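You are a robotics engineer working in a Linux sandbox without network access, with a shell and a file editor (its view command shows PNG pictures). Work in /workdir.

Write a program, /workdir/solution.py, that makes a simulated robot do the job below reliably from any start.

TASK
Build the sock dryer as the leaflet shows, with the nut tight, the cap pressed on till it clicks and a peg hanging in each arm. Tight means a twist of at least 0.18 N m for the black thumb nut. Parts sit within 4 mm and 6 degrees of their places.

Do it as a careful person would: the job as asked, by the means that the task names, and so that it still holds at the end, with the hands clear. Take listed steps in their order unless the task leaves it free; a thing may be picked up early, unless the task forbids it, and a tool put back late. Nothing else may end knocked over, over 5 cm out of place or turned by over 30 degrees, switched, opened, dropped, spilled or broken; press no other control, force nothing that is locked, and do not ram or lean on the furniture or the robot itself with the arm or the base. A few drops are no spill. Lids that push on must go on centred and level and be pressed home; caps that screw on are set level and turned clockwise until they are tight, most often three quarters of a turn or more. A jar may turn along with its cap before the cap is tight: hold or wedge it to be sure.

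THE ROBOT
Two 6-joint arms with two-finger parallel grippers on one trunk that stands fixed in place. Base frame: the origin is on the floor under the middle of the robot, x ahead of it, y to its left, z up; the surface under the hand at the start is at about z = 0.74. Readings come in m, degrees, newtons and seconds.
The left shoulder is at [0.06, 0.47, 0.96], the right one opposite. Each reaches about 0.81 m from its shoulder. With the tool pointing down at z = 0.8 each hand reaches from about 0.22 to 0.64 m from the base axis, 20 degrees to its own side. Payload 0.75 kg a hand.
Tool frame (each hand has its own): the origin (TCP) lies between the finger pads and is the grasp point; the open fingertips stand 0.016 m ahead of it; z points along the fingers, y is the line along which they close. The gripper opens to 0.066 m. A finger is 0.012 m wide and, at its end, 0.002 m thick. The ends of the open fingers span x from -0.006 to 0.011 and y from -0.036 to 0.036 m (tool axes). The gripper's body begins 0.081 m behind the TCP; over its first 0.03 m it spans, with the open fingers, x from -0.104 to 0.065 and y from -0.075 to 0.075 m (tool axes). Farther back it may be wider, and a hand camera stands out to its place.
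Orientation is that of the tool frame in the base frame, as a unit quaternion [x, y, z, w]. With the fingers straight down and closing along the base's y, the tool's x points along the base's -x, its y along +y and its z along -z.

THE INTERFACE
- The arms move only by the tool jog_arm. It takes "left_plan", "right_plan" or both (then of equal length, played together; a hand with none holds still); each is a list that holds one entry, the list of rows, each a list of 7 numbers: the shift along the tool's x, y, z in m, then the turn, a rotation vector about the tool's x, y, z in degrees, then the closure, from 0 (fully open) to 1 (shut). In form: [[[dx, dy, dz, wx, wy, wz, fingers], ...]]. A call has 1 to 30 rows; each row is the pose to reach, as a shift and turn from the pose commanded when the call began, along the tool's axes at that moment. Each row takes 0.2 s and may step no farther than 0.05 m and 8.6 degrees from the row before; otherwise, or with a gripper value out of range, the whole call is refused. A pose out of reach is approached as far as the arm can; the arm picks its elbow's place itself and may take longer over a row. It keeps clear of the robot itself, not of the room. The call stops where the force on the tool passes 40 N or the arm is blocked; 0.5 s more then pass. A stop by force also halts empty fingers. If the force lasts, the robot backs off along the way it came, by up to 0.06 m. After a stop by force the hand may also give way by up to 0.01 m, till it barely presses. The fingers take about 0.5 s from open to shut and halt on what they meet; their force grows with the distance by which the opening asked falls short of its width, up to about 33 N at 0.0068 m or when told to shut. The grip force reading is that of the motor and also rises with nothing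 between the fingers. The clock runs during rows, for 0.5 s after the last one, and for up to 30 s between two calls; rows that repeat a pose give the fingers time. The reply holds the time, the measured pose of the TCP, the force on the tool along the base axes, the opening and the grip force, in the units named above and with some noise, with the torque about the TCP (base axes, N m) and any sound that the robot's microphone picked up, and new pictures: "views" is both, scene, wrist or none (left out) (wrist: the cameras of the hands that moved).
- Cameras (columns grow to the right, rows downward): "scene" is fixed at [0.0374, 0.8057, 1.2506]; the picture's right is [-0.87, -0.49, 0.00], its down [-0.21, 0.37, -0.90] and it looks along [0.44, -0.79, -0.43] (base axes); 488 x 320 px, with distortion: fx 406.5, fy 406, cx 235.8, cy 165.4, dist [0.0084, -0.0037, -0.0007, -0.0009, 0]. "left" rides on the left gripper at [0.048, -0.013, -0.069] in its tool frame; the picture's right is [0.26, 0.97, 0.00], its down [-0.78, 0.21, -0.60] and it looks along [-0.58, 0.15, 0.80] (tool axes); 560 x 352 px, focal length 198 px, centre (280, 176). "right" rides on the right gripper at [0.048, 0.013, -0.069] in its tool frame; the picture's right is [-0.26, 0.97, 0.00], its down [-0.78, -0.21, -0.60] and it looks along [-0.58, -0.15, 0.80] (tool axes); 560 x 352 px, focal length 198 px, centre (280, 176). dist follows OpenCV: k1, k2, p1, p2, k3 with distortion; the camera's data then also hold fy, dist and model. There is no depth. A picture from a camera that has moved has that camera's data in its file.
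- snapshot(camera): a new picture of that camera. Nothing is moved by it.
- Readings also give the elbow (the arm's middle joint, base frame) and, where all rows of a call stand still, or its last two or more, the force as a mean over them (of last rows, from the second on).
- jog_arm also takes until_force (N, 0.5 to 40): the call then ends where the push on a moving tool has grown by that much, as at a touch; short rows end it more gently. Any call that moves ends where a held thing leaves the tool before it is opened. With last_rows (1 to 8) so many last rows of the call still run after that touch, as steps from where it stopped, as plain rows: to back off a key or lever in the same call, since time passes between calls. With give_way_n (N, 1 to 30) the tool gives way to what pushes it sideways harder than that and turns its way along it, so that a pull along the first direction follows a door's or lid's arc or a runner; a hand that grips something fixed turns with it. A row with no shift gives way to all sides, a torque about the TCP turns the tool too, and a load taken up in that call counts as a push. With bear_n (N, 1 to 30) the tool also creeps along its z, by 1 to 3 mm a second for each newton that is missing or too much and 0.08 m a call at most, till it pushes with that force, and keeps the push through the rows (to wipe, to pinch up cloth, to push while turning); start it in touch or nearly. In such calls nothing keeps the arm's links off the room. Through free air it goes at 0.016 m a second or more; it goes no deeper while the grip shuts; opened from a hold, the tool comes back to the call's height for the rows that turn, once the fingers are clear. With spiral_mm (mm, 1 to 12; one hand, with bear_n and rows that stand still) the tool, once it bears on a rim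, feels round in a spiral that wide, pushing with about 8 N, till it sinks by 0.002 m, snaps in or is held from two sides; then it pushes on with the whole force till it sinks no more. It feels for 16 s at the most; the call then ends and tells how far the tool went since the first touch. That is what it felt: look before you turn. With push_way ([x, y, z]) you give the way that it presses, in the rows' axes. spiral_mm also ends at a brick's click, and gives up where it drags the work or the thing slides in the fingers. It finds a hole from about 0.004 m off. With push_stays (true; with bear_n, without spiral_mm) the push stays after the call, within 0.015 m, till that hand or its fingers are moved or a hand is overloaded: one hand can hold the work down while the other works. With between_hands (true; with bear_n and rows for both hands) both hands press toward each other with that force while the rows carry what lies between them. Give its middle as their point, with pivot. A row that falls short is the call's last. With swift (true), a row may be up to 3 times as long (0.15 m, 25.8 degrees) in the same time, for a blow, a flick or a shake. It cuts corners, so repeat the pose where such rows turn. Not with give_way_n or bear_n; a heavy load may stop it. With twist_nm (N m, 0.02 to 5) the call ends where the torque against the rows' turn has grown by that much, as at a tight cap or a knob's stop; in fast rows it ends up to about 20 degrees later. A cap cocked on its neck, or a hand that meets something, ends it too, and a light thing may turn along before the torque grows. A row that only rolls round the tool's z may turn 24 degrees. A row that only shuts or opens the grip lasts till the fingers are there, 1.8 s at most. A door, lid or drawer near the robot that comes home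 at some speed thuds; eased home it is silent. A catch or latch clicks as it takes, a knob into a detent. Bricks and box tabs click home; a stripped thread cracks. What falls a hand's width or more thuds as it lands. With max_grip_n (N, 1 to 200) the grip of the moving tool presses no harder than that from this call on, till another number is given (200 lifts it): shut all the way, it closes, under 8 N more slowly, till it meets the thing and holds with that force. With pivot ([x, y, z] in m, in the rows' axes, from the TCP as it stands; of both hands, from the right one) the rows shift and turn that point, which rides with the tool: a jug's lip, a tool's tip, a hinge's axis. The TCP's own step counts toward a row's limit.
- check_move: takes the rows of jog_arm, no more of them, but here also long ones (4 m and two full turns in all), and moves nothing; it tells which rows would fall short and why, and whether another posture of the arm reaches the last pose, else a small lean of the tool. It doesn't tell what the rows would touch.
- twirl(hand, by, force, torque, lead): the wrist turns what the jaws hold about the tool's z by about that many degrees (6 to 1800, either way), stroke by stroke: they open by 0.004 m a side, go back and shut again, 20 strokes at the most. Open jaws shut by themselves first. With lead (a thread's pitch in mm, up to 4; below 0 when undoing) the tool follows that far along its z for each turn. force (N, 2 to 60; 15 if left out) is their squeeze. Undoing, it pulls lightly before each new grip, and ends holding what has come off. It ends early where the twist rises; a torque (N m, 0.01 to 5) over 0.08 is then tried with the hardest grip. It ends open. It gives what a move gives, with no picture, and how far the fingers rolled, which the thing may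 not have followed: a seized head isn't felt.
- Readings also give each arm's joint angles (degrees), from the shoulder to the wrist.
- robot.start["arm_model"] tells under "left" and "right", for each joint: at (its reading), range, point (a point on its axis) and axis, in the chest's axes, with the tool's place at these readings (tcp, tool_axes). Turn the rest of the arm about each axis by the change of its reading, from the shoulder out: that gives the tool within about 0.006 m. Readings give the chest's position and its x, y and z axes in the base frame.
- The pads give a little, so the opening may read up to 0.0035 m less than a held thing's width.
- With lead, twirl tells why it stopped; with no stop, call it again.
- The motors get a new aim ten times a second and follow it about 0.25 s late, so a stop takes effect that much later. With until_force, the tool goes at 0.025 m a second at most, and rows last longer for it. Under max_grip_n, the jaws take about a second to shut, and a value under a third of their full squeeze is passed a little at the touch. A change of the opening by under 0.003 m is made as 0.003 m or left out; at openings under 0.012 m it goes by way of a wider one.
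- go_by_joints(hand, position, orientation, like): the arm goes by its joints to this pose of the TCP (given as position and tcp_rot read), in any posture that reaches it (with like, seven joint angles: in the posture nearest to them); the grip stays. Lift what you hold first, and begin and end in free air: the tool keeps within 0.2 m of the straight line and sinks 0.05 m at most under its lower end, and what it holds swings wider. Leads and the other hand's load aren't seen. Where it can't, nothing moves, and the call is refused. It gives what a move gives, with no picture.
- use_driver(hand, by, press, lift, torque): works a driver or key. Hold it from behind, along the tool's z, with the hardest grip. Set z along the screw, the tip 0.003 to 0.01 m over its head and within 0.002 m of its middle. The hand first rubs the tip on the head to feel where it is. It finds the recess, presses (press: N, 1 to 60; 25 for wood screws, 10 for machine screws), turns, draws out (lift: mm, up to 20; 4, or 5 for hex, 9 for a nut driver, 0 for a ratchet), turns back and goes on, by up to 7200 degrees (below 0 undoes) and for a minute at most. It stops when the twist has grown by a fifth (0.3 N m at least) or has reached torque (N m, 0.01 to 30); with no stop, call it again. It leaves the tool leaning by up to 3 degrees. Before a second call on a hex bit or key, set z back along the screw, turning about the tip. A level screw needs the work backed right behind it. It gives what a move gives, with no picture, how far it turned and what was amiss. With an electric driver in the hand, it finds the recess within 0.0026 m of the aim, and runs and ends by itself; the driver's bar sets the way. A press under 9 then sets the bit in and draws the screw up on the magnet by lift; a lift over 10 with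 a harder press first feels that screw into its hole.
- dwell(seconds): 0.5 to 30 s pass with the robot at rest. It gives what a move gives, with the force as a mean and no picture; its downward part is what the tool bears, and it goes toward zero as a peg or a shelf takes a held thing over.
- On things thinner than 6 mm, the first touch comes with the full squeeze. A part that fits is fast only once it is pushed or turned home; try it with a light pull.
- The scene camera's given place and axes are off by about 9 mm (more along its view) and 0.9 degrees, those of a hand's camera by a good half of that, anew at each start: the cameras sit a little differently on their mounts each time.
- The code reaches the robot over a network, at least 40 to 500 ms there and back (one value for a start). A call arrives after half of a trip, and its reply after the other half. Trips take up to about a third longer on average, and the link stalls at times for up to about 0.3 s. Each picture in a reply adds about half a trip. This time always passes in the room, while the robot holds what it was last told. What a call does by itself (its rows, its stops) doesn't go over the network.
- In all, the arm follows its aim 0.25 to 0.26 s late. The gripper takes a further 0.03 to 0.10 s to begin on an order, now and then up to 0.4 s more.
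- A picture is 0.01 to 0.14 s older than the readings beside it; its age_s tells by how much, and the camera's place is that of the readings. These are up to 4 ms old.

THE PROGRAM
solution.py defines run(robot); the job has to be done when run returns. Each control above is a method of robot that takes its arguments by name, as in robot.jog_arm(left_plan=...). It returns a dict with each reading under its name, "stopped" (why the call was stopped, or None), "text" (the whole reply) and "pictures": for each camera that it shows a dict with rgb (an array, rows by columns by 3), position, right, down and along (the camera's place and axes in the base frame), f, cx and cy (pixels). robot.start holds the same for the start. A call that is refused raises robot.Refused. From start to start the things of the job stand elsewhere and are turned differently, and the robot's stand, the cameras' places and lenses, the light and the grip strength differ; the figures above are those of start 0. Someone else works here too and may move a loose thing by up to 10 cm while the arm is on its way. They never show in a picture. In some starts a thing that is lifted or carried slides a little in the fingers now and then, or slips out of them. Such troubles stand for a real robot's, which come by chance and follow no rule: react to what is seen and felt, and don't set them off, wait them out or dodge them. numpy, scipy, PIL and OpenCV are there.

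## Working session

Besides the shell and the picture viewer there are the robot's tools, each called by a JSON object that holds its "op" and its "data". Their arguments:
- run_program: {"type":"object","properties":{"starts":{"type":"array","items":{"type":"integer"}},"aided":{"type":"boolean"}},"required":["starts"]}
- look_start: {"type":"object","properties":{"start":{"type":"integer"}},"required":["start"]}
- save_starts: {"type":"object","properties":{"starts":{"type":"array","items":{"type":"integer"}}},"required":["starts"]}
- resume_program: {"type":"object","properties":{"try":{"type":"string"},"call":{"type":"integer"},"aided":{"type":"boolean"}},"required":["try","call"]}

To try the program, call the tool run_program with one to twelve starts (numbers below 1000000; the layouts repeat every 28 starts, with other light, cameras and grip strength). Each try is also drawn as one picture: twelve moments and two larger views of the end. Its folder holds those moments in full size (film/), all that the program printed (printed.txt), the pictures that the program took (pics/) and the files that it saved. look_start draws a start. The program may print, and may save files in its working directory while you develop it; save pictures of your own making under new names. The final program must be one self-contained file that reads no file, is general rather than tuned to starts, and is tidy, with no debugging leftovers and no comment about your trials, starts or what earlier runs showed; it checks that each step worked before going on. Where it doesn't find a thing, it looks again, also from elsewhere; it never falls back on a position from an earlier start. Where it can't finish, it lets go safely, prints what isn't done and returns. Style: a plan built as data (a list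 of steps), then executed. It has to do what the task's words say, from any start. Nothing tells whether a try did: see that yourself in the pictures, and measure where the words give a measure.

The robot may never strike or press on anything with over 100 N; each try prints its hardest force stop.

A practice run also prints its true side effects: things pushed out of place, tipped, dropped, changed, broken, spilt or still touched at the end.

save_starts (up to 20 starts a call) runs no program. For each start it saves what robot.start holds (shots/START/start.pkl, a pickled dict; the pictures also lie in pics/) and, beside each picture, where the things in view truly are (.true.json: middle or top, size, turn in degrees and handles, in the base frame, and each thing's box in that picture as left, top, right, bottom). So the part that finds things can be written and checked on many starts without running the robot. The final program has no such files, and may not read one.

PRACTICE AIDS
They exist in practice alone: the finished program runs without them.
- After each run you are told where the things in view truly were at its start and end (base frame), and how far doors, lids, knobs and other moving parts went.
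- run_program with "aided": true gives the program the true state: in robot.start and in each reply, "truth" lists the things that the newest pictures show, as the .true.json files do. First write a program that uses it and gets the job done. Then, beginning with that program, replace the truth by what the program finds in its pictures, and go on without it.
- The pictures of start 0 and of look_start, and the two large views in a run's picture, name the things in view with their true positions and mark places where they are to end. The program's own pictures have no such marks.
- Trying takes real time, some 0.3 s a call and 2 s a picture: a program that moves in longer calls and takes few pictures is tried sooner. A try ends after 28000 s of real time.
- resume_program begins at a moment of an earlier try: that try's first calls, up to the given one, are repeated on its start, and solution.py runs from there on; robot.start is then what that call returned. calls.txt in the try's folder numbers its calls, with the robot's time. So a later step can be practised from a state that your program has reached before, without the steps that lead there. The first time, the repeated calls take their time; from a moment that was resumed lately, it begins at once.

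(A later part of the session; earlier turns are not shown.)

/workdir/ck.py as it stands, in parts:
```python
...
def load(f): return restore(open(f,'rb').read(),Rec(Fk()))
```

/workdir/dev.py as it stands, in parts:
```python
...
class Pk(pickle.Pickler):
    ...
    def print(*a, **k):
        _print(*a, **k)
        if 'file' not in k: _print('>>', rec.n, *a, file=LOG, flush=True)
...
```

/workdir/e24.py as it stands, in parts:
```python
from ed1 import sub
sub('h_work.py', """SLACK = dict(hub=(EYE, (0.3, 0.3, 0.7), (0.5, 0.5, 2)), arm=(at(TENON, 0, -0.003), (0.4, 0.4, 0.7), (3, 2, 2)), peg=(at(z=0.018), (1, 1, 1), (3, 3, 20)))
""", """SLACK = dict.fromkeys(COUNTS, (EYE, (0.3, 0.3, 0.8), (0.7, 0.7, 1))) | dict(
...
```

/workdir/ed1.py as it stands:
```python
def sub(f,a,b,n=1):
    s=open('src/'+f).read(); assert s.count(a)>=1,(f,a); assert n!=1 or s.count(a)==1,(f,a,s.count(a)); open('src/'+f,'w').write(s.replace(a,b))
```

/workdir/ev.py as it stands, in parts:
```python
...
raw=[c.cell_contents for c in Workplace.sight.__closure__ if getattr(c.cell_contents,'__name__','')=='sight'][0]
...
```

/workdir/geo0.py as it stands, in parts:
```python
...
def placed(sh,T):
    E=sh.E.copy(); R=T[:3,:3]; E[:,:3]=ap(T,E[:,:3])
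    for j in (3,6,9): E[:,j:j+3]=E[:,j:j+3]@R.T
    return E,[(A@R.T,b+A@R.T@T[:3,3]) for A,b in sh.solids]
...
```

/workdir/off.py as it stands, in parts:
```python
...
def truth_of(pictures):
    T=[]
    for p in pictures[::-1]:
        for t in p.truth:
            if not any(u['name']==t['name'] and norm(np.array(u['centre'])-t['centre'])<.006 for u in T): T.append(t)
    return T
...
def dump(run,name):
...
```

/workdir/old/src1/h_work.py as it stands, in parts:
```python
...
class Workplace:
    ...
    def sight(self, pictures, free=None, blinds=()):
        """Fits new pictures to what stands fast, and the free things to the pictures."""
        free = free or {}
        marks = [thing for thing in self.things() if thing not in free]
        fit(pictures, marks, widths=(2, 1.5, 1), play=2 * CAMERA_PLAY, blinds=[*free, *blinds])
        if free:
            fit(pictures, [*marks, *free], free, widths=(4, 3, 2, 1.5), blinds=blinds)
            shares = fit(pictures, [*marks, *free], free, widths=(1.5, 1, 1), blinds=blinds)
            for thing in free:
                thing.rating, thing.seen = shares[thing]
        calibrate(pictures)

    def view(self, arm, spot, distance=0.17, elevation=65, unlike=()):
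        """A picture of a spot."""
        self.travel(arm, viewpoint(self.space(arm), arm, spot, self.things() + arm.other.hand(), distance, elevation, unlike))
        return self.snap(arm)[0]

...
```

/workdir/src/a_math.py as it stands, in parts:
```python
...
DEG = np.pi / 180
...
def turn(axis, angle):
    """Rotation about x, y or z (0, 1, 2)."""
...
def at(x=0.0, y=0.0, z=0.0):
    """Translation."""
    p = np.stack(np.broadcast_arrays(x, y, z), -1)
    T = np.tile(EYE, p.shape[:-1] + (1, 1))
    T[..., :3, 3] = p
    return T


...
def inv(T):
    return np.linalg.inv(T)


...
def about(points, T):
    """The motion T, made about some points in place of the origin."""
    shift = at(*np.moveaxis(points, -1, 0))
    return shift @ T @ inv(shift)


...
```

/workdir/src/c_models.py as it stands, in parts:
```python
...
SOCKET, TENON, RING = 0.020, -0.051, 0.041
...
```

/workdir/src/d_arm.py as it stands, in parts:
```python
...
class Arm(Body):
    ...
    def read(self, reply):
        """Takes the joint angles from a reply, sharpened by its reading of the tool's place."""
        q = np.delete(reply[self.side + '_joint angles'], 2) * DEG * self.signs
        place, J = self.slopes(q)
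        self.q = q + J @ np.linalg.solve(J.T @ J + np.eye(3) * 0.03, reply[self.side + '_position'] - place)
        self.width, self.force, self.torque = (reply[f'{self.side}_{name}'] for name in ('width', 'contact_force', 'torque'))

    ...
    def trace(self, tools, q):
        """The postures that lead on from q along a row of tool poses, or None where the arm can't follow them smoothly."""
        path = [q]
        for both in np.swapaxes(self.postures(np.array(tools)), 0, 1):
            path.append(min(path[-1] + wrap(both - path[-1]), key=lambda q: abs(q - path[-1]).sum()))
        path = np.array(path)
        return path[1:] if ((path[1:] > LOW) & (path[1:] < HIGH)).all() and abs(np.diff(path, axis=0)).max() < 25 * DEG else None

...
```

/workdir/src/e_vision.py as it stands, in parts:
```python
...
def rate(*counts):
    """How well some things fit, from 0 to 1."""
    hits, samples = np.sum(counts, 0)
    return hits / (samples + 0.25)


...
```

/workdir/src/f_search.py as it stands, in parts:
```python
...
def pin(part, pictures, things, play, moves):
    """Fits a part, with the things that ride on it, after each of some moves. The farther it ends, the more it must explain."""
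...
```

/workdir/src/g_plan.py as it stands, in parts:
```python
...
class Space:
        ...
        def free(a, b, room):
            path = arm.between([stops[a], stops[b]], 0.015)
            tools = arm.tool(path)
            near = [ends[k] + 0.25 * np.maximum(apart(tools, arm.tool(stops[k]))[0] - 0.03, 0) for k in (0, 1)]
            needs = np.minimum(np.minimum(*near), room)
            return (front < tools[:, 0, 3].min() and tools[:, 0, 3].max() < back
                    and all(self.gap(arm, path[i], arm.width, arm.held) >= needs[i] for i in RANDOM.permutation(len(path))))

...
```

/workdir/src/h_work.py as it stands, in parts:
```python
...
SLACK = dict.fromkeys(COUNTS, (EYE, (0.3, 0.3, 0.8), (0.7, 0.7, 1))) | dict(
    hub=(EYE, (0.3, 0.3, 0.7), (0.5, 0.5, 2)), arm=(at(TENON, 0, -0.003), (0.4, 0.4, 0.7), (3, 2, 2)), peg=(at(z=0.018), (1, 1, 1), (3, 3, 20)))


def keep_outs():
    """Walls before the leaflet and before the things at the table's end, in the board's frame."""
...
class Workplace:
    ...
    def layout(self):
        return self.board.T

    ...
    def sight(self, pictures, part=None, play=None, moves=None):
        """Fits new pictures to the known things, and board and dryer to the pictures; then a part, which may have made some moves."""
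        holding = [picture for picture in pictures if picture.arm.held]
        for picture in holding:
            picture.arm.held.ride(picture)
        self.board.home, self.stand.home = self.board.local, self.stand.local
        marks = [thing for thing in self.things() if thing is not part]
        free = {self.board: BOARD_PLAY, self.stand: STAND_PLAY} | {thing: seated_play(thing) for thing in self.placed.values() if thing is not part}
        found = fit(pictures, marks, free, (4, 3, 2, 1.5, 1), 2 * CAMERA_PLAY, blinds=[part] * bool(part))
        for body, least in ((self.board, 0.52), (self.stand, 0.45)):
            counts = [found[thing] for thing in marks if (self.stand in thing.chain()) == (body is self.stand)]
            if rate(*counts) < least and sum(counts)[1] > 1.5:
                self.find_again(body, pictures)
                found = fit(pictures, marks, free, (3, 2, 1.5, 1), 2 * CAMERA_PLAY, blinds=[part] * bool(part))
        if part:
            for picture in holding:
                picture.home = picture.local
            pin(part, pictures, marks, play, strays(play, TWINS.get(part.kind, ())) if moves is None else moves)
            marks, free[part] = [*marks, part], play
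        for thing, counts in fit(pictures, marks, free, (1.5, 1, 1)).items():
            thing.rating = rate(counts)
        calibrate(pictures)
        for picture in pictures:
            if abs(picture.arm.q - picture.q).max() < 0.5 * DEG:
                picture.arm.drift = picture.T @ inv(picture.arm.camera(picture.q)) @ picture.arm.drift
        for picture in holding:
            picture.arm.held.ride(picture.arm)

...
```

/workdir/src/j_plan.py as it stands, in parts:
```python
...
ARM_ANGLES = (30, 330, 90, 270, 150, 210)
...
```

```bash
cd /workdir; cat dev.py off.py ck.py mk.py s7.py ed1.py; ls runs | tail -12; df -h /workdir | tail -1
```

```text
import fcntl, pickle, time, traceback, os, io, base64
np.set_printoptions(precision=3, suppress=True, linewidth=200)
LOG = None
CAP = [3600]
def say(*a):
    print(*a, file=LOG, flush=True) if LOG else print(*a)
class Rec:
    def __init__(s, robot, n0=0): s.r, s.start, s.Refused, s.log, s.n, s.t = robot, robot.start, robot.Refused, [], n0, 0
    def __getattr__(s, name):
        if name.startswith('__'): raise AttributeError(name)
        def f(**kw):
            r = getattr(s.r, name)(**kw); s.n += 1; s.t = r.get('time_s', s.t)
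            s.log = [(s.n, name, kw, {k: ({c: {**p, 'rgb': cv2.imencode('.png', p['rgb'])[1]} for c, p in v.items()} if k == 'pictures' else v) for k, v in r.items()})]
            with open('log.pk', 'ab') as f: pickle.dump(s.log[0], f)
            if s.n > CAP[0]: raise RuntimeError('too many calls')
            if r.get('stopped'): say('   STOP', s.n, name, r['stopped'])
            for k in r:
                if 'heard' in k or 'reach' in k: say('   NOTE', s.n, k, r[k])
            return r
        return f
def fmt(T): return np.round(six(T) / [.001, .001, .001, DEG, DEG, DEG], 1)
def overlay(p, things, free, sc=2):
    im = cv2.resize(np.clip(p.tones[..., ::-1], 0, 255).astype(np.uint8), None, fx=sc, fy=sc, interpolation=cv2.INTER_CUBIC)
    for t in things:
        for u in p.project(carry(t.T, p.outline(t, things)[:, :3]))[0]:
            cv2.circle(im, tuple(np.round((u + .5) * sc - .5).astype(int)), 1, (0, 0, 255) if t is free else (0, 255, 0), -1)
    return im
def wrap_method(cls, name):
    def deco(f):
        old = getattr(cls, name); setattr(cls, name, lambda self, *a, **k: f(old, self, *a, **k))
    return deco
@wrap_method(Workplace, 'sight')
def _(old, self, pictures, part=None, *a, **k):
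    T, S, t = part and part.T, self.stand.T, time.time()
    with open(f's{self.robot.n:04d}.pkl', 'wb') as f: Pk(f).dump(((self, part, a, [p.n for p in pictures]), self.robot.n))
    old(self, pictures, part, *a, **k)
    say('   sight', self.robot.n, f'{part.kind} {part.rating:.2f} {fmt(inv(T) @ part.T)}' if part else '', f'stand {self.stand.rating:.2f}', fmt(inv(self.layout) @ self.stand.T)[[0, 1, 5]], f'board {self.board.rating:.2f}', np.round(self.board.place[:2] * 1000, 1),
        *[f'{p.arm.side[0]} {1000 * apart(p.T, p.home)[0]:.1f}' for p in pictures], f'{time.time() - t:.1f}s')
    things = list(dict.fromkeys([*self.things(), *[part] * bool(part)]))
    cv2.imwrite(f'o{self.robot.n:04d}.jpg', np.hstack([overlay(p, things, part) for p in pictures[:3]]), [cv2.IMWRITE_JPEG_QUALITY, 75])
@wrap_method(Picture, '__init__')
def _(old, self, arm, data): old(self, arm, data); self.n = arm.robot.n
@wrap_method(Workplace, 'gather')
def _(old, self, pictures, kinds):
    with open(f'g{self.robot.n:04d}.pkl', 'wb') as f: Pk(f).dump(((self, list(kinds), [(p.n, p.T) for p in pictures]), self.robot.n))
    n = len(self.loose)
    with open(f'/tmp/gather{os.getpid() % 3}.lock', 'w') as lock:
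        fcntl.flock(lock, fcntl.LOCK_EX); old(self, pictures, kinds)
    say('   gather', self.robot.n, len(pictures), *[f'{t.kind}:{t.rating:.2f}' + (f'@{np.round(t.place, 3)} up {t.T[2, 2]:.1f}' if len(kinds) == 1 else '') for t in self.loose[n:]], 'missing', [k for k in COUNTS if self.missing(k)])
@wrap_method(Chooser, 'from_table')
def _(old, self, space, parts, **k):
    t = time.time(); c = old(self, space, parts, **k)
    if c: say(f'   pick {time.time() - t:.1f}s', c.arm.side, k, 'skew', round(apart(c.aim, c.grasp)[1] / DEG), 'w', c.width, round(c.opening, 3), 'part', np.round(c.part.place, 3), 'pad', np.round(carry(c.aim, PAD[None])[0], 3), 'z', np.round(c.arm.tool(c.q)[:3, 2], 2), 'q', np.round(c.q / DEG))
    return c
@wrap_method(Chooser, 'from_hand')
def _(old, self, arm):
    t = time.time(); c = old(self, arm)
    say(f'   from_hand {time.time() - t:.1f}s', arm.side, c and (c[0], (np.round(c[1][0] / DEG), np.round(c[1][1][2, 3], 3)) if not c[0] else (np.round(carry(c[1][0], PAD[None])[0], 3), c[1][1])))
    return c
@wrap_method(Arm, 'take')
def _(old, self, part, aim, grasp, width):
    m = fmt(inv(self.T) @ aim); r = old(self, part, aim, grasp, width); say('   take', self.robot.n, self.side, r, width, self.width, m); return r
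@wrap_method(Builder, 'rub')
def _(old, self, arm, goal, radius, deeper):
    a = offset(arm.held, goal)[0]; old(self, arm, goal, radius, deeper); say('   rub', self.robot.n, round(radius * 1000, 1), np.round(1000 * a, 1), np.round(1000 * offset(arm.held, goal)[0], 1))
@wrap_method(Builder, 'lower')
def _(old, self, arm, goal, *a):
    s = offset(arm.held, goal)[0]; r = old(self, arm, goal, *a); say('   lower', self.robot.n, r, np.round(1000 * s, 1), np.round(1000 * offset(arm.held, goal)[0], 1)); return r
@wrap_method(Builder, 'accept')
def _(old, self, step, part, goal):
    s, l = offset(part, goal); r = old(self, step, part, goal); say('   accept', r, np.round(1000 * s, 1), round(l / DEG, 1), round(part.rating, 2)); return r
@wrap_method(Workplace, 'find_again')
def _(old, self, body, pictures):
    T = body.T; old(self, body, pictures); say('   again', self.robot.n, body.kind, round(body.rating, 2), fmt(inv(T) @ body.T))
class Pk(pickle.Pickler):
    def persistent_id(s, o):
        if isinstance(o, Rec): return ('robot',)
        if isinstance(o, Shape): return ('shape', next(k for k, v in SHAPES.items() if v is o))
        if isinstance(o, type) and globals().get(o.__name__) is o and o.__name__ in ('Builder', 'Arm', 'Thing', 'Body'): return ('class', o.__name__)
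def checkpoint(b, name):
    with open(f'ck_{name}.pkl', 'wb') as f: Pk(f).dump((b, b.robot.n))
    say('CK', name, 'call', b.robot.n, 't', round(b.robot.t), time.strftime('%H:%M:%S'))
def restore(data, rec):
    u = pickle.Unpickler(io.BytesIO(data)); u.persistent_load = lambda i: rec if i[0] == 'robot' else SHAPES[i[1]] if i[0] == 'shape' else globals()[i[1]]
    b, rec.n = u.load()
    for a in b.arms: a.__dict__.setdefault('whim', np.zeros((2, 6))); a.__dict__.setdefault('anchored', True)
    return b
_print = print
def steps(b, first=0, last=99):
    for i, step in list(enumerate(PLAN))[first:last]:
        ok = attempt(b, step, 7)
        checkpoint(b, f'{i:02d}')
        if not ok:
            print('FAILED', i, step.name)
            break
    else: print('DONE', round(b.robot.t))
    attempt(b, Step('clear', clear_hands), 3)
def run(robot):
    global LOG, print
    LOG = open('trace.txt', 'w')
    def print(*a, **k):
        _print(*a, **k)
        if 'file' not in k: _print('>>', rec.n, *a, file=LOG, flush=True)
    rec = Rec(robot)
    with open('log.pk', 'wb') as f: pickle.dump(robot.start, f)
    try:
        b = restore(base64.b64decode(RESUME), rec) if RESUME else Builder(rec)
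        if RESUME: [a.read(robot.start) for a in b.arms]
        script(b)
    except Exception:
        print(traceback.format_exc(-4)[-1200:])
@wrap_method(Arm, 'twist')
def _(old, self, point):
    t = old(self, point); say('   wind', self.robot.n, round(t, 2), self.force, self.width, self.other.force); return t
from ck import *
KIND={'peg dish':'dish','mast sleeve':'sleeve','dryer hub':'hub','dryer arm':'arm','hanging peg':'peg','clamp disc':'disc','black thumb nut':'nut','mast cap':'cap'}
def logged(run):
    run=glob.glob(f'runs/{run}')[0]
    if os.path.exists(run+'/log.pkl'): log,Fk.start=pickle.load(open(run+'/log.pkl','rb'))
    else:
        f=open(run+'/log.pk','rb'); Fk.start=pickle.load(f); log=[]
        with suppress(EOFError,pickle.UnpicklingError):
            while 1: log.append(pickle.load(f))
    return run,log
def pictures_of(b,log,lo,hi):
    out=[]
    for n,name,kw,r in log:
        if n>hi: break
        if 'left_position' in r and n>=lo-3:
            for a in b.arms: a.read(r)
        if n>=lo:
            for c,p in r.get('pictures',{}).items():
                q=Picture(b.arms[c=='right'],{**p,'rgb':cv2.imdecode(p['rgb'],1)}); q.n=n; q.truth=r.get('truth',[]); out.append(q)
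    return out
def truth_of(pictures):
    T=[]
    for p in pictures[::-1]:
        for t in p.truth:
            if not any(u['name']==t['name'] and norm(np.array(u['centre'])-t['centre'])<.006 for u in T): T.append(t)
    return T
def surveyed(run):
    run,log=logged(run); b=Builder(Rec(Fk())); n=pickle_n(run,'00'); P=pictures_of(b,log,1,n)
    first=P[:-14]
    b.layout=find_board(first); align(first,b.layout,40)
    b.board,b.stand=Thing('board',b.layout),Thing('mast',b.layout)
    b.loose=[Thing('peg', b.layout @ at(0.0755, -0.175 - 0.047 * k, 0.789) @ turn(2, np.pi / 2)) for k in range(6)]
    align(P,b.layout,7)
    return b,P
def pickle_n(run,k): return load(f'{run}/ck_{k}.pkl').robot.n
def shift_of(b,T):
    pegs=[t['centre'] for t in T if t['name']=='hanging peg']
    return b.layout[:3,3]-[pegs[0][0]-.076,max(p[1] for p in pegs)+.175,0]
def sheet(ims,cols,out='v/a.png'):
    ims=list(ims)+[0*ims[0]]*(-len(ims)%cols); cv2.imwrite(out,np.vstack([np.hstack(ims[i:i+cols]) for i in range(0,len(ims),cols)]))
def crop(p,thing,things=(),half=70,sc=3):
    im=overlay(p,[thing],thing,sc); u=np.clip(p.project(thing.place[None])[0][0],half,p.size-half).astype(int)*sc
    return im[u[1]-half*sc:u[1]+half*sc,u[0]-half*sc:u[0]+half*sc]
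_logs={}
def dump(run,name):
    if run not in _logs: _logs.clear(); _logs[run]=logged(run)
    d,log=_logs[run]; u=pickle.Unpickler(open(f'{d}/{name}.pkl','rb')); rec=Rec(Fk())
    u.persistent_load=lambda i: rec if i[0]=='robot' else SHAPES[i[1]] if i[0]=='shape' else globals()[i[1]]
    x,rec.n=u.load(); b=x[0]
    for a in b.arms: a.__dict__.setdefault('whim', np.zeros((2, 6))); a.__dict__.setdefault('anchored', True)
    keep=[(a.q,a.width) for a in b.arms]; P=[]
    for n in x[-1]:
        p=pictures_of(b,log,*[n if name[0]=='s' else n[0]]*2)[0]; P.append(p)
        if name[0]=='g': p.fingers; p.local=n[1]
    for a,k in zip(b.arms,keep): a.q,a.width=k
    return (b,P,*x[1:-1])
import glob,sys
for f in sorted(glob.glob('src/[a-k]_*.py')): exec(compile(open(f).read(),f,'exec'))
exec(open('dev.py').read())
class Fk:
    start=None; Refused=KeyError
def load(f): return restore(open(f,'rb').read(),Rec(Fk()))
import sys,glob,base64
src=''.join(open(f).read() for f in sorted(glob.glob('src/[a-k]_*.py')))
res=base64.b64encode(open(sys.argv[2],'rb').read()).decode() if len(sys.argv)>2 else ''
open('solution.py','w').write(src+open('dev.py').read()+f'\nRESUME={res!r}\n'+open(sys.argv[1]).read())
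compile(open('solution.py').read(),'solution.py','exec')
def script(b): steps(b)
def sub(f,a,b,n=1):
    s=open('src/'+f).read(); assert s.count(a)>=1,(f,a); assert n!=1 or s.count(a)==1,(f,a,s.count(a)); open('src/'+f,'w').write(s.replace(a,b))
030_start6
030_start9
031_start14
031_start15
031_start16
031_start18
031_start2
031_start21
031_start24
031_start25
031_start26
031_start8
/dev/vda        252G  9.4G   72G  12% /
```

```bash
cd /workdir; export OMP_NUM_THREADS=1 OPENBLAS_NUM_THREADS=1; python3 t68.py "031_*"
```

```text
031_start14 s8@631:a4+5 s8@659:a4-2
      final +0/0.2 +1/0.5 +0/0.3 +0/1.2 +1/0.5 +0/0.8
031_start15 s9@699:a5-4 s9@705:a5+0 s16@1475:a2+3 s16@1482:a2-1 s16@1514:a2+4 s16@1649:a2+8 s16@1728:a2+2
      final +0/1.6 +2/1.5 -1/0.3 -1/1.1 +1/0.7 +0/1.0
031_start16 s18@1889:a4+3
      final -1/1.3 +2/1.4 -1/1.6 +4/4.5 +0/0.9 +0/1.3
031_start18 s5@436:a1-4 s5@442:a1+0
      final +0/1.0 +1/1.0 +2/1.4 +0/0.5 +1/1.0 +0/0.4
031_start2 
      final +0/0.3 +1/0.8 -1/1.6 +0/0.6 -1/1.4 -1/1.2
031_start21 
      final +0/0.6 +0/0.8 +0/1.1 +0/1.0 +0/1.5 +0/1.4
031_start24 
      final +0/0.8 +1/0.5 +1/0.3 +0/0.3 +0/0.9 +0/1.2
031_start25 s9@749:a5+5 s9@755:a5+0
      final +0/0.2 +0/0.4 +0/0.8 +0/0.5 +0/0.4 +0/1.0
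031_start26 s6@502:a2-3 s6@508:a2+0 s7@545:a3+3 s7@551:a3+0 s9@859:a5+4 s9@865:a5+0 s13@1795:a2-4 s13@1813:a3+4 s17@2223:a3+1
      final +0/1.3 -4/4.1 +1/1.7 -1/1.4 +1/1.6 +0/1.0
031_start8 s16@1392:a2-8 s16@1531:a2-5
      final -1/1.0 -5/4.1 +0/1.4 +1/0.8 -1/1.3 -2/2.0
```

```bash
cd /workdir; export OMP_NUM_THREADS=1 OPENBLAS_NUM_THREADS=1; cat > t73.py <<'E'
import pickle,sys,glob,numpy as np,collections
def wrap(a,p): return (a+p/2)%p-p/2
C=collections.defaultdict(collections.Counter); ex=None
for run in sorted(glob.glob('runs/031_*')):
    ck=[int(l.split()[3]) for l in open(run+'/trace.txt') if l.startswith('CK')]
    f=open(run+'/log.pk','rb'); pickle.load(f)
    try:
        while 1:
            n,name,kw,r=pickle.load(f)
            if name!='snapshot': continue
            T=r.get('truth',[]); h=[t for t in T if t['name']=='dryer hub' and abs(t['centre'][2]-.907)<.002]
            if not h: continue
            h=h[0]; step=np.searchsorted(ck,n)
            for t in T:
                d=np.array(t['centre'])-h['centre']
                if t['name']=='dryer arm' and abs(d[2]-.01)<.005 and .06<np.hypot(*d[:2])<.08:
                    dev=wrap(t['yaw']-h['yaw'],60); ang=t['yaw']-dev; k=[30,330,90,270,150,210].index(int(round((ang-30)/60)*60+30)%360)+1
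                    if step<=k+4: continue
                    ph='free' if step<12 else 'nut' if step<14 else 'clamped'
                    C[ph+' tilt'][t['tilt']]+=1; C[ph+' dz'][round(d[2]*1000)]+=1; C[ph+' yaw'][round(dev)]+=1; ex=t
    except EOFError: pass
for k,v in C.items(): print(k,sorted(v.items()))
print(ex)
E
python3 t73.py
```

```text
free tilt [(0, 36), (1, 14), (2, 40), (3, 1795), (4, 743), (5, 625), (6, 2)]
free dz [(5, 3), (6, 748), (7, 1095), (8, 1339), (9, 35), (10, 35)]
free yaw [(-1, 68), (0, 3137), (1, 50)]
nut tilt [(0, 48), (1, 29), (2, 55), (3, 1680)]
nut dz [(7, 73), (8, 1652), (9, 22), (10, 62), (11, 3)]
nut yaw [(-5, 1), (-4, 2), (-2, 3), (-1, 35), (0, 1755), (1, 12), (2, 2), (3, 1), (4, 1)]
clamped tilt [(0, 3358), (1, 3508), (2, 414), (3, 3), (4, 1)]
clamped dz [(9, 20), (10, 6741), (11, 518), (12, 3), (13, 2)]
clamped yaw [(-8, 11), (-7, 9), (-6, 35), (-5, 113), (-4, 67), (-2, 63), (-1, 1267), (0, 4555), (1, 658), (2, 328), (3, 80), (4, 54), (5, 26), (6, 4), (7, 3), (8, 11)]
{'name': 'dryer arm', 'centre': [0.429, -0.041, 0.917], 'size': [0.11, 0.026, 0.032], 'yaw': 146.0, 'tilt': 0, 'foot_top_z': [0.901, 0.934]}
```

```bash
cd /workdir; export OMP_NUM_THREADS=1 OPENBLAS_NUM_THREADS=1; cat > t74.py <<'E'
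# sequential re-run of the sights of the peg steps; error of each arm's ring against truth
from ev import *
def ring_errors(b,T):
    hub=[t for t in T if t['name']=='dryer hub']; out={}
    if not hub: return out
    H=b.placed['hub']; hy=np.arctan2(H.T[1,0],H.T[0,0])/DEG; yaw0=np.arctan2(b.layout[1,0],b.layout[0,0])/DEG
    for k in range(6):
        a=b.placed.get(f'arm {k+1}')
        if a is None: continue
        nominal=ARM_ANGLES[k]
        c=[t for t in T if t['name']=='dryer arm' and t['centre'][2]>.9 and abs(wrap(nominal-t['yaw'],360))<25]
        if c:
            y=np.arctan2(a.T[1,0],a.T[0,0])/DEG-yaw0
            out[k]=(wrap(y-c[0]['yaw'],360),-np.arcsin(a.T[2,0])/DEG-c[0]['tilt'],a.rating,getattr(a,'seen',0))
    return out
if __name__=='__main__':
    run,lo,hi,mode=sys.argv[1],int(sys.argv[2]),int(sys.argv[3]),sys.argv[4]
    carried={}; res=[]
    ck=[load(f).robot.n for f in sorted(glob.glob(f'runs/{run}/ck_*.pkl'))]
    for f in sorted(glob.glob(f'runs/{run}/s*.pkl')):
        n=int(f[-8:-4]); step=np.searchsorted(ck,n)
        if not lo<=step<=hi: continue
        b,P,part,a=dump(run,f[-9:-4]); T=truth_of(P)
        for k,t in b.placed.items():
            if t.kind=='arm':
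                if k in carried: t.local=carried[k]
                elif 'r' in mode: t.local=t.home
        t0=time.time(); raw(b,P,part,*a); e=ring_errors(b,T)
        carried={k:t.local for k,t in b.placed.items() if t.kind=='arm'}
        res.append((n,step,e,time.time()-t0))
        if 'v' in mode: print(n,step,len(P),f'{res[-1][3]:.1f}s',' | '.join(f'{"*"*int(k==step-15)}{v[0]:+.0f} {v[1]:+.0f} {v[2]:.2f}' for k,v in e.items()),flush=True)
    tgt=np.array([e[s-15] for n,s,e,t in res if s-15 in e]); al=np.array([v for n,s,e,t in res for v in e.values()])
    print(run,len(res),f'{np.mean([r[3] for r in res]):.1f}s target yaw>2: {(abs(tgt[:,0])>2).sum()} tilt>2: {(abs(tgt[:,1])>2).sum()} of {len(tgt)} rating',np.percentile(tgt[:,2],[5,25,50]).round(2),f'all yaw>2: {(abs(al[:,0])>2).sum()} tilt>2: {(abs(al[:,1])>2).sum()} of {len(al)}')
E
(time python3 t74.py 031_start8 15 16 v) > o1.txt 2>&1 & (python3 t74.py 031_start8 15 16 rv) > o2.txt 2>&1; wait; cat o1.txt; cat o2.txt
```

```text
1291 15 1 0.4s *+1 +0 0.00 | +2 -1 0.00 | +1 -0 0.00 | +1 +0 0.00 | +2 -1 0.00 | +1 -2 0.00
1305 15 3 1.3s *-0 -0 0.61 | +0 -1 0.62 | -0 -0 0.81 | -0 -1 0.90 | +1 -1 0.00 | +2 -1 0.67
1312 15 2 0.3s *-0 -0 0.84 | +0 -2 0.83 | -0 -0 0.88 | -0 -1 0.88 | +1 -1 0.00 | +2 -1 0.66
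1319 15 2 0.3s *-0 -0 0.81 | +0 -2 0.88 | -0 -1 0.84 | -0 -1 0.88 | +1 -1 0.00 | +2 -1 0.72
1330 15 2 0.2s *-0 +0 0.87 | +0 -1 0.69 | -0 -0 0.86 | -0 -1 0.73 | +1 -1 0.00 | +3 -1 0.72
1336 15 2 0.3s *-0 -0 0.87 | +0 -1 0.79 | -1 -0 0.85 | -0 -1 0.89 | +0 -1 0.00 | +3 -1 0.57
1342 16 1 0.4s +2 +0 0.00 | *+4 -1 0.55 | +2 +0 0.00 | +2 -0 0.00 | +3 -1 0.00 | +2 -2 0.00
1357 16 3 1.3s -0 -1 0.48 | *+8 -2 0.31 | +0 -0 0.62 | -0 -1 0.75 | +1 -1 0.00 | +0 -2 0.00
1361 16 2 0.9s -0 -0 0.87 | *+8 -4 0.35 | -0 -0 0.91 | -0 -1 0.81 | +1 -1 0.00 | -0 -2 0.00
1365 16 2 0.9s -0 -0 0.88 | *+8 -3 0.31 | -0 -0 0.90 | -0 -1 0.82 | +1 -1 0.00 | +0 -2 0.00
1372 16 2 0.9s -0 -0 0.90 | *+6 -3 0.41 | -0 -1 0.91 | -0 -1 0.79 | +1 -1 0.00 | +0 -2 0.00
1376 16 2 0.9s -0 -0 0.89 | *+2 -1 0.66 | -0 -0 0.91 | -0 -1 0.80 | +0 -1 0.00 | -1 -2 0.00
1393 16 2 0.8s -1 +0 0.87 | *+7 -2 0.42 | +0 -0 0.85 | -0 -1 0.86 | +0 -1 0.00 | -1 -2 0.00
1399 16 2 0.9s -0 +0 0.86 | *+7 -2 0.46 | +1 -0 0.77 | -0 -1 0.86 | -0 -1 0.00 | -1 -2 0.00
1408 16 2 0.7s -0 -1 0.80 | *+6 -5 0.25 | +0 +1 0.82 | -0 -1 0.75 | +0 -1 0.71 | -1 -5 0.62
1420 16 1 0.1s +0 +0 0.00 | *+8 +0 0.00 | +0 +0 0.00 | +0 -0 0.00 | +1 -1 0.00 | +0 -2 0.00
1423 16 1 0.4s +0 +0 0.00 | *+8 +0 0.00 | +0 +0 0.00 | +0 -0 0.00 | +1 -1 0.00 | +0 -2 0.00
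1439 16 3 0.4s -0 -1 0.86 | *+9 -0 0.23 | -0 -1 0.91 | -0 -0 0.85 | +2 -1 0.45 | +0 -4 0.68
1446 16 2 0.2s -1 -0 0.82 | *+7 -1 0.16 | -0 -1 0.88 | +0 +0 0.80 | +2 -1 0.22 | -0 -3 0.57
1451 16 2 0.9s -1 -0 0.83 | *+7 -2 0.19 | -0 -1 0.88 | -0 -1 0.82 | +2 -0 0.22 | -0 -3 0.55
1458 16 2 0.9s -1 -0 0.77 | *+7 -2 0.23 | -0 -1 0.88 | +0 -0 0.80 | +2 -1 0.20 | +0 -3 0.56
1482 16 3 1.4s -1 -0 0.81 | *+6 -3 0.28 | -0 -1 0.82 | -0 -1 0.77 | -1 -2 0.87 | -0 -4 0.70
1489 16 2 0.9s -1 -0 0.85 | *+6 -1 0.21 | -0 -1 0.88 | -0 -2 0.57 | -0 -2 0.84 | -0 -4 0.66
1495 16 2 0.9s -1 -1 0.82 | *+4 +0 0.34 | -0 -1 0.87 | -0 -2 0.68 | -0 -2 0.85 | -0 -4 0.65
1500 16 2 0.9s -1 -0 0.82 | *+3 +1 0.39 | -0 -1 0.88 | +0 -1 0.77 | -1 -2 0.82 | -0 -4 0.65
1507 16 2 0.9s -1 -0 0.85 | *+4 +1 0.41 | -0 -1 0.88 | -0 -1 0.68 | -0 -2 0.83 | -0 -4 0.64
1527 16 3 1.3s -0 +0 0.62 | *+3 +3 0.31 | -0 -0 0.73 | -0 -2 0.92 | -0 -2 0.93 | -1 -5 0.84
1532 16 2 0.2s +0 -0 0.82 | *-0 +0 0.76 | -2 -0 0.62 | -0 -2 0.88 | -2 +0 0.84 | +0 -3 0.57
1539 16 2 0.2s +0 -1 0.74 | *+0 -0 0.78 | -2 -1 0.50 | -0 -2 0.85 | -1 -0 0.84 | +0 -3 0.82
1552 16 2 0.2s -0 -1 0.76 | *+0 +0 0.79 | -2 -1 0.50 | -0 -2 0.82 | -1 +0 0.84 | +0 -2 0.74
1558 16 2 0.2s -0 -0 0.83 | *+0 -0 0.81 | -2 -1 0.60 | -0 -2 0.86 | -2 +0 0.82 | +0 -1 0.81
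031_start8 31 0.7s target yaw>2: 20 tilt>2: 8 of 31 rating [0.   0.24 0.39] all yaw>2: 29 tilt>2: 27 of 186

real	0m21.934s
user	0m21.537s
sys	0m0.256s
1291 15 1 0.4s *+1 +0 0.00 | +2 -1 0.00 | +1 -0 0.00 | +1 +0 0.00 | +2 -1 0.00 | +1 -2 0.00
1305 15 3 1.3s *-0 -0 0.61 | +0 -1 0.62 | -0 -0 0.81 | -0 -1 0.90 | +1 -1 0.00 | +2 -1 0.67
1312 15 2 0.3s *-0 -0 0.84 | +0 -2 0.83 | -0 -0 0.88 | -0 -1 0.88 | +1 -1 0.00 | +2 -1 0.66
1319 15 2 0.3s *-0 -0 0.81 | +0 -2 0.88 | -0 -1 0.84 | -0 -1 0.88 | +1 -1 0.00 | +2 -1 0.72
1330 15 2 0.2s *-0 +0 0.87 | +0 -1 0.69 | -0 -0 0.86 | -0 -1 0.73 | +1 -1 0.00 | +3 -1 0.72
1336 15 2 0.3s *-0 -0 0.87 | +0 -1 0.79 | -1 -0 0.85 | -0 -1 0.89 | +0 -1 0.00 | +3 -1 0.57
1342 16 1 0.4s +2 +0 0.00 | *+4 -1 0.55 | +2 +0 0.00 | +2 -0 0.00 | +3 -1 0.00 | +2 -2 0.00
1357 16 3 1.3s -0 -1 0.48 | *+8 -2 0.31 | +0 -0 0.62 | -0 -1 0.75 | +1 -1 0.00 | +0 -2 0.00
1361 16 2 0.9s -0 -0 0.87 | *+8 -4 0.35 | -0 -0 0.91 | -0 -1 0.81 | +1 -1 0.00 | -0 -2 0.00
1365 16 2 0.9s -0 -0 0.88 | *+8 -3 0.31 | -0 -0 0.90 | -0 -1 0.82 | +1 -1 0.00 | +0 -2 0.00
1372 16 2 0.9s -0 -0 0.90 | *+6 -3 0.41 | -0 -1 0.91 | -0 -1 0.79 | +1 -1 0.00 | +0 -2 0.00
1376 16 2 0.9s -0 -0 0.89 | *+2 -1 0.66 | -0 -0 0.91 | -0 -1 0.80 | +0 -1 0.00 | -1 -2 0.00
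1393 16 2 0.9s -1 +0 0.87 | *+7 -2 0.42 | +0 -0 0.85 | -0 -1 0.86 | +0 -1 0.00 | -1 -2 0.00
1399 16 2 0.9s -0 +0 0.86 | *+7 -2 0.46 | +1 -0 0.77 | -0 -1 0.86 | -0 -1 0.00 | -1 -2 0.00
1408 16 2 0.7s -0 -1 0.80 | *+6 -5 0.25 | +0 +1 0.82 | -0 -1 0.75 | +0 -1 0.71 | -1 -5 0.62
1420 16 1 0.1s +0 +0 0.00 | *+8 +0 0.00 | +0 +0 0.00 | +0 -0 0.00 | +1 -1 0.00 | +0 -2 0.00
1423 16 1 0.4s +0 +0 0.00 | *+8 +0 0.00 | +0 +0 0.00 | +0 -0 0.00 | +1 -1 0.00 | +0 -2 0.00
1439 16 3 0.4s -0 -1 0.86 | *+9 -0 0.23 | -0 -1 0.91 | -0 -0 0.85 | +2 -1 0.45 | +0 -4 0.68
1446 16 2 0.2s -1 -0 0.82 | *+7 -1 0.16 | -0 -1 0.88 | +0 +0 0.80 | +2 -1 0.22 | -0 -3 0.57
1451 16 2 0.9s -1 -0 0.83 | *+7 -2 0.19 | -0 -1 0.88 | -0 -1 0.82 | +2 -0 0.22 | -0 -3 0.55
1458 16 2 0.9s -1 -0 0.77 | *+7 -2 0.23 | -0 -1 0.88 | +0 -0 0.80 | +2 -1 0.20 | +0 -3 0.56
1482 16 3 1.4s -1 -0 0.81 | *+6 -3 0.28 | -0 -1 0.82 | -0 -1 0.77 | -1 -2 0.87 | -0 -4 0.70
1489 16 2 0.9s -1 -0 0.85 | *+6 -1 0.21 | -0 -1 0.88 | -0 -2 0.57 | -0 -2 0.84 | -0 -4 0.66
1495 16 2 0.9s -1 -1 0.82 | *+4 +0 0.34 | -0 -1 0.87 | -0 -2 0.68 | -0 -2 0.85 | -0 -4 0.65
1500 16 2 0.9s -1 -0 0.82 | *+3 +1 0.39 | -0 -1 0.88 | +0 -1 0.77 | -1 -2 0.82 | -0 -4 0.65
1507 16 2 0.9s -1 -0 0.85 | *+4 +1 0.41 | -0 -1 0.88 | -0 -1 0.68 | -0 -2 0.83 | -0 -4 0.64
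1527 16 3 1.3s -0 +0 0.62 | *+3 +3 0.31 | -0 -0 0.73 | -0 -2 0.92 | -0 -2 0.93 | -1 -5 0.84
1532 16 2 0.2s +0 -0 0.82 | *-0 +0 0.76 | -2 -0 0.62 | -0 -2 0.88 | -2 +0 0.84 | +0 -3 0.57
1539 16 2 0.2s +0 -1 0.74 | *+0 -0 0.78 | -2 -1 0.50 | -0 -2 0.85 | -1 -0 0.84 | +0 -3 0.82
1552 16 2 0.2s -0 -1 0.76 | *+0 +0 0.79 | -2 -1 0.50 | -0 -2 0.82 | -1 +0 0.84 | +0 -2 0.74
1558 16 2 0.2s -0 -0 0.83 | *+0 -0 0.81 | -2 -1 0.60 | -0 -2 0.86 | -2 +0 0.82 | +0 -1 0.81
031_start8 31 0.7s target yaw>2: 20 tilt>2: 8 of 31 rating [0.   0.24 0.39] all yaw>2: 29 tilt>2: 27 of 186
```

```bash
cd /workdir; export OMP_NUM_THREADS=1 OPENBLAS_NUM_THREADS=1; cat > e.py <<'E'
from ed1 import sub
sub('h_work.py','''peg=(at(z=0.018), (1, 1, 1), (3, 3, 20)))
''','''peg=(at(z=0.018), (1, 1, 1), (3, 3, 20)))
# An arm may droop in its socket till it is clamped, and be pushed aside.
SWIVELS = about(np.array([TENON + 0.005, 0, 0]), turn(2, np.array([0, 0, 3, -3, 6, -6, 9, -9]) * DEG) @ turn(1, np.eye(8)[1] * 4 * DEG))
''')
sub('h_work.py','''        if part:
            for picture in holding:
                picture.home''','''        for thing in free:
            if thing.kind == 'arm' and found[thing][1] > 0.5 and rate(found[thing]) < 0.6:
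                seat, last, thing.local = thing.home, thing.local, thing.home
                pin(thing, pictures, marks + [part] * bool(part), free[thing], [inv(seat) @ last, *SWIVELS])
                thing.home = seat
        if part:
            for picture in holding:
                picture.home''')
E
python3 e.py; (time python3 t74.py 031_start8 16 16 v) > o1.txt 2>&1 & (python3 t74.py 031_start15 15 16 v) > o2.txt 2>&1; wait; cat o1.txt; cat o2.txt
```

```text
1342 16 1 0.4s +2 +0 0.00 | *+4 -1 0.55 | +2 +0 0.00 | +2 -0 0.00 | +3 -1 0.00 | +2 -2 0.00
1357 16 3 1.5s -0 -0 0.55 | *+1 -2 0.76 | -0 -0 0.65 | -0 -1 0.77 | -1 -1 0.00 | -2 -2 0.00
1361 16 2 0.9s -0 -0 0.88 | *+1 -2 0.81 | -1 -1 0.91 | -0 -1 0.81 | +0 -1 0.00 | -1 -2 0.00
1365 16 2 0.9s -0 -0 0.86 | *+1 -2 0.79 | -0 -0 0.90 | -0 -1 0.82 | +0 -1 0.00 | -1 -2 0.00
1372 16 2 0.9s -0 -0 0.87 | *+1 -2 0.80 | -0 -1 0.92 | -0 -1 0.80 | +0 -1 0.00 | -1 -2 0.00
1376 16 2 0.9s -0 -0 0.89 | *+1 -2 0.80 | -0 -1 0.89 | -0 -1 0.79 | -0 -1 0.00 | -1 -2 0.00
1393 16 2 0.9s -1 -0 0.82 | *+0 +0 0.83 | +0 -0 0.86 | -1 -1 0.86 | +0 -1 0.00 | -1 -2 0.00
1399 16 2 0.8s -0 +0 0.85 | *+0 +0 0.88 | +1 +0 0.76 | -0 -1 0.86 | +0 -1 0.00 | -1 -2 0.00
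1408 16 2 0.7s -0 -1 0.79 | *+0 +0 0.88 | -0 +1 0.82 | -1 -1 0.76 | +0 -1 0.71 | -1 -5 0.61
1420 16 1 0.1s +0 +0 0.00 | *+8 +0 0.00 | +0 +0 0.00 | +0 -0 0.00 | +1 -1 0.00 | +0 -2 0.00
1423 16 1 0.4s +0 +0 0.00 | *+8 +0 0.00 | +0 +0 0.00 | +0 -0 0.00 | +1 -1 0.00 | +0 -2 0.00
1439 16 3 0.6s -0 -0 0.86 | *-0 -0 0.84 | -0 -1 0.91 | -0 -0 0.85 | -1 -2 0.81 | +0 -4 0.68
1446 16 2 0.3s -1 -0 0.80 | *-0 -0 0.74 | -0 -1 0.88 | +0 +0 0.80 | -1 -2 0.65 | +0 -3 0.57
1451 16 2 0.3s -1 -0 0.84 | *-0 +0 0.75 | -0 -1 0.89 | -0 -0 0.83 | -1 -2 0.66 | +0 -3 0.55
1458 16 2 0.3s -1 -0 0.76 | *-0 +0 0.70 | -0 -1 0.88 | -0 -0 0.80 | -1 -2 0.66 | +0 -3 0.56
1482 16 3 1.3s -1 -0 0.73 | *+0 -0 0.82 | -1 -0 0.81 | -0 -2 0.79 | -1 -2 0.86 | -0 -4 0.69
1489 16 2 0.9s -1 -0 0.83 | *-0 -0 0.75 | -0 -1 0.88 | -1 -2 0.61 | -0 -2 0.84 | -0 -4 0.67
1495 16 2 0.9s -1 -0 0.81 | *-0 -0 0.73 | -0 -1 0.87 | -0 -2 0.68 | -0 -2 0.85 | -0 -4 0.65
1500 16 2 0.9s -1 -0 0.83 | *-0 -0 0.74 | -0 -1 0.88 | -0 -1 0.77 | -1 -2 0.82 | -0 -4 0.64
1507 16 2 0.9s -1 -0 0.87 | *-0 +0 0.71 | -0 -1 0.88 | -0 -1 0.68 | -1 -2 0.83 | -0 -4 0.64
1527 16 3 1.3s +1 -1 0.45 | *-0 -0 0.79 | -0 -0 0.74 | -0 -2 0.92 | -0 -2 0.93 | -1 -5 0.84
1532 16 2 0.2s +0 -0 0.82 | *-0 +0 0.77 | -2 -0 0.62 | -0 -2 0.88 | -2 +0 0.84 | +0 -3 0.57
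1539 16 2 0.2s +0 -1 0.73 | *+0 -0 0.79 | -2 -1 0.50 | -0 -2 0.84 | -1 -0 0.84 | +0 -3 0.82
1552 16 2 0.2s -0 -0 0.77 | *+0 +0 0.79 | -2 -1 0.50 | -0 -2 0.82 | -1 +0 0.84 | +0 -2 0.74
1558 16 2 0.2s -0 -0 0.83 | *+0 -0 0.81 | -2 -1 0.60 | -0 -2 0.86 | -2 +0 0.83 | +0 -1 0.81
031_start8 25 0.7s target yaw>2: 3 tilt>2: 0 of 25 rating [0.11 0.74 0.79] all yaw>2: 6 tilt>2: 19 of 150

real	0m17.923s
user	0m17.575s
sys	0m0.160s
1361 15 1 0.5s *+1 -2 0.75 | +0 -2 0.79 | +2 +0 0.54 | +1 +0 0.62 | +2 -1 0.73 | +0 -2 0.65
1378 15 3 1.4s *+0 -2 0.78 | -0 -2 0.91 | -0 -1 0.84 | +0 -1 0.82 | -0 -2 0.87 | +2 -1 0.63
1385 15 2 0.9s *+0 -2 0.82 | +0 -2 0.85 | +0 -0 0.88 | +0 -1 0.83 | -0 -2 0.87 | +3 -1 0.65
1391 15 2 0.9s *+1 -2 0.80 | +0 -2 0.88 | +0 -1 0.90 | +0 -1 0.85 | -0 -2 0.87 | -0 -2 0.84
1407 15 2 0.8s *+1 -2 0.86 | +0 -2 0.82 | -0 -1 0.92 | +1 -1 0.70 | -0 -2 0.87 | -0 -2 0.84
1413 15 2 0.2s *+1 -1 0.83 | +0 -2 0.85 | -0 -1 0.92 | +0 -1 0.79 | -0 -2 0.88 | -0 -2 0.86
1419 16 1 0.4s +1 -2 0.65 | *-0 -2 0.78 | +1 -0 0.64 | +0 -0 0.68 | +1 -2 0.68 | +0 -2 0.80
1437 16 3 1.3s +1 -2 0.91 | *-0 -2 0.85 | +0 -0 0.88 | +1 +0 0.77 | -1 -0 0.74 | +1 +0 0.78
1448 16 3 1.2s +1 -2 0.54 | *+1 -2 0.81 | -1 +0 0.70 | +1 -0 0.87 | -0 -2 0.82 | +0 -1 0.59
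1455 16 2 0.8s +1 -2 0.85 | *+1 -2 0.82 | -1 -0 0.70 | +0 -0 0.87 | -0 -2 0.80 | +0 -1 0.62
1462 16 2 0.9s -2 -3 0.78 | *+0 -4 0.55 | -1 -0 0.68 | +0 -0 0.91 | -0 -2 0.80 | +0 -1 0.63
1469 16 2 0.3s -0 -2 0.87 | *+1 -7 0.79 | -1 -0 0.66 | +0 -0 0.89 | -0 -2 0.80 | +0 -1 0.63
1476 16 2 0.9s -1 -3 0.78 | *-0 -6 0.50 | -1 -1 0.65 | +0 -1 0.89 | -0 -2 0.81 | -0 -1 0.62
1483 16 2 1.0s -0 -2 0.85 | *+1 -3 0.78 | -1 -0 0.70 | +0 -0 0.90 | -0 -2 0.84 | -0 -1 0.64
1501 16 2 0.2s +0 -2 0.84 | *+1 +1 0.82 | -1 -0 0.73 | +0 -0 0.88 | -0 -2 0.82 | +0 -2 0.63
1509 16 3 0.4s +0 -2 0.90 | *+1 -0 0.82 | +0 -1 0.83 | +0 -1 0.78 | -0 -2 0.90 | +1 -0 0.55
1519 16 3 1.4s +0 -1 0.70 | *+2 -3 0.59 | -0 -1 0.78 | +1 -0 0.83 | +0 -2 0.82 | +0 -2 0.88
1529 16 3 0.5s +0 -2 0.88 | *+1 -1 0.88 | +0 -0 0.40 | +1 -0 0.84 | +0 -1 0.00 | +0 -0 0.00
1536 16 2 0.2s +0 -2 0.82 | *+0 -1 0.85 | +1 -0 0.00 | +0 -1 0.88 | +1 -1 0.00 | +1 -1 0.00
1543 16 2 0.8s +0 -2 0.85 | *+0 -1 0.80 | +1 -0 0.00 | +0 -1 0.88 | +1 -1 0.00 | +1 -1 0.00
1550 16 2 0.8s +0 -2 0.86 | *+0 -1 0.79 | +1 -0 0.00 | +0 -1 0.86 | +1 -1 0.00 | +1 -1 0.00
1573 16 1 0.1s -1 -1 0.00 | *-6 +0 0.00 | -1 -0 0.00 | +0 +0 0.00 | -1 -1 0.00 | -1 -1 0.00
1577 16 1 0.4s -2 -1 0.00 | *-7 +0 0.00 | -3 -0 0.53 | -1 +0 0.00 | -2 -1 0.00 | -2 -1 0.00
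1593 16 3 0.6s +0 -2 0.90 | *+0 -0 0.83 | +0 -1 0.91 | -0 +1 0.45 | +0 -1 0.47 | -0 -1 0.72
1600 16 2 0.4s +0 -2 0.89 | *-0 -0 0.75 | +0 -1 0.91 | -1 +1 0.50 | +0 -2 0.72 | -0 -1 0.72
1621 16 3 0.4s +0 -2 0.87 | *+0 -0 0.90 | +0 -1 0.76 | +1 -1 0.89 | +0 -2 0.86 | -0 -2 0.92
1627 16 2 0.3s +0 -2 0.88 | *+0 +0 0.80 | +0 -0 0.84 | +1 -1 0.90 | +0 -2 0.82 | -0 -2 0.90
1650 16 2 0.5s +0 -2 0.87 | *+0 +0 0.84 | +0 -0 0.82 | +1 -1 0.90 | +0 -2 0.88 | +0 -2 0.92
1656 16 2 0.9s +0 -2 0.86 | *+0 -0 0.93 | +1 -0 0.87 | +1 -0 0.89 | +0 -2 0.88 | +0 -2 0.94
1665 16 2 0.7s +0 -2 0.88 | *-0 -0 0.89 | +0 -0 0.70 | +0 -1 0.89 | +0 -2 0.92 | +0 -2 0.88
1679 16 1 0.1s -0 -1 0.00 | *-8 -0 0.00 | -0 -0 0.00 | +1 +0 0.00 | -0 -1 0.00 | -0 -1 0.00
1682 16 1 0.3s -0 -1 0.00 | *-8 -0 0.00 | -0 -0 0.00 | +1 +0 0.00 | -0 -1 0.00 | -0 -1 0.00
1698 16 3 0.4s +0 -2 0.60 | *-0 -0 0.85 | -0 +2 0.58 | +1 -0 0.00 | -0 +0 0.45 | -0 -1 0.40
1705 16 2 0.3s +0 -2 0.84 | *+1 -0 0.77 | +1 +0 0.51 | +2 -0 0.00 | +0 -2 0.85 | +0 -2 0.57
1712 16 2 0.3s +0 -2 0.81 | *+0 -0 0.78 | +1 +0 0.49 | -1 -1 0.46 | +0 -2 0.87 | -0 -1 0.27
1733 16 3 0.4s +0 -2 0.92 | *-0 -0 0.92 | +0 -1 0.76 | +1 -1 0.84 | +0 -2 0.86 | +0 -2 0.88
1740 16 2 0.3s +0 -2 0.91 | *-0 +0 0.85 | +0 -0 0.78 | +0 -1 0.79 | +0 -2 0.87 | -0 -2 0.90
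1755 16 2 0.3s +0 -2 0.90 | *-0 -0 0.91 | +0 -0 0.82 | +0 -1 0.79 | -0 -1 0.00 | -0 -2 0.89
1761 16 2 0.3s +0 -2 0.91 | *+0 -0 0.87 | +0 -0 0.84 | +0 -0 0.88 | +0 -2 0.80 | +0 -2 0.89
031_start15 39 0.6s target yaw>2: 4 tilt>2: 8 of 39 rating [0.   0.77 0.81] all yaw>2: 8 tilt>2: 37 of 234
```

```bash
cd /workdir; export OMP_NUM_THREADS=1 OPENBLAS_NUM_THREADS=1; python3 - <<'E'
s=open('t74.py').read()
s=s.replace("        if 'v' in mode: print","        if 'v' in mode or 'b' in mode and len(P)>1 and step-15 in e and (abs(e[step-15][0])>2 or e[step-15][2]<.55): print")
open('t74.py','w').write(s)
E
(for k in 2 8 14 15 16; do python3 t74.py 031_start$k 15 20 b; done) > o1.txt 2>&1 & (for k in 18 21 24 26; do python3 t74.py 031_start$k 15 20 b; done) > o2.txt 2>&1; wait; cat o1.txt; cat o2.txt
```

```text
031_start2 34 1.0s target yaw>2: 0 tilt>2: 7 of 34 rating [0.   0.71 0.79] all yaw>2: 12 tilt>2: 36 of 204
031_start8 60 0.8s target yaw>2: 4 tilt>2: 8 of 60 rating [0.   0.75 0.8 ] all yaw>2: 17 tilt>2: 45 of 360
031_start14 33 0.8s target yaw>2: 0 tilt>2: 5 of 33 rating [0.   0.76 0.79] all yaw>2: 0 tilt>2: 40 of 198
1462 16 2 1.0s -2 -3 0.78 | *+0 -4 0.55 | -1 -0 0.68 | +0 -0 0.91 | -0 -2 0.80 | +0 -1 0.63
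1476 16 2 1.1s -1 -3 0.78 | *-0 -6 0.50 | -1 -1 0.65 | +0 -1 0.89 | -0 -2 0.81 | -0 -1 0.62
031_start15 64 0.6s target yaw>2: 4 tilt>2: 11 of 64 rating [0.   0.54 0.79] all yaw>2: 19 tilt>2: 44 of 384
   again 1654 mast 0.62 [-0.4 -1.1  0.1  0.   0.1 -1.1]
031_start16 65 0.8s target yaw>2: 3 tilt>2: 6 of 65 rating [0.   0.   0.75] all yaw>2: 18 tilt>2: 40 of 390
   again 1363 mast 0.68 [ 0.9 -0.3 -0.  -0.  -0.   0.1]
031_start18 44 1.3s target yaw>2: 1 tilt>2: 5 of 44 rating [0.   0.7  0.76] all yaw>2: 15 tilt>2: 37 of 264
031_start21 33 0.9s target yaw>2: 0 tilt>2: 7 of 33 rating [0.   0.74 0.81] all yaw>2: 3 tilt>2: 39 of 198
031_start24 42 0.8s target yaw>2: 0 tilt>2: 1 of 42 rating [0.   0.73 0.8 ] all yaw>2: 2 tilt>2: 23 of 252
2166 17 3 1.6s +0 -2 0.76 | +5 -1 0.71 | *-3 -1 0.51 | +1 -2 0.79 | -1 +1 0.65 | -1 -0 0.69
031_start26 50 0.9s target yaw>2: 4 tilt>2: 3 of 50 rating [0.   0.52 0.79] all yaw>2: 44 tilt>2: 34 of 300
```

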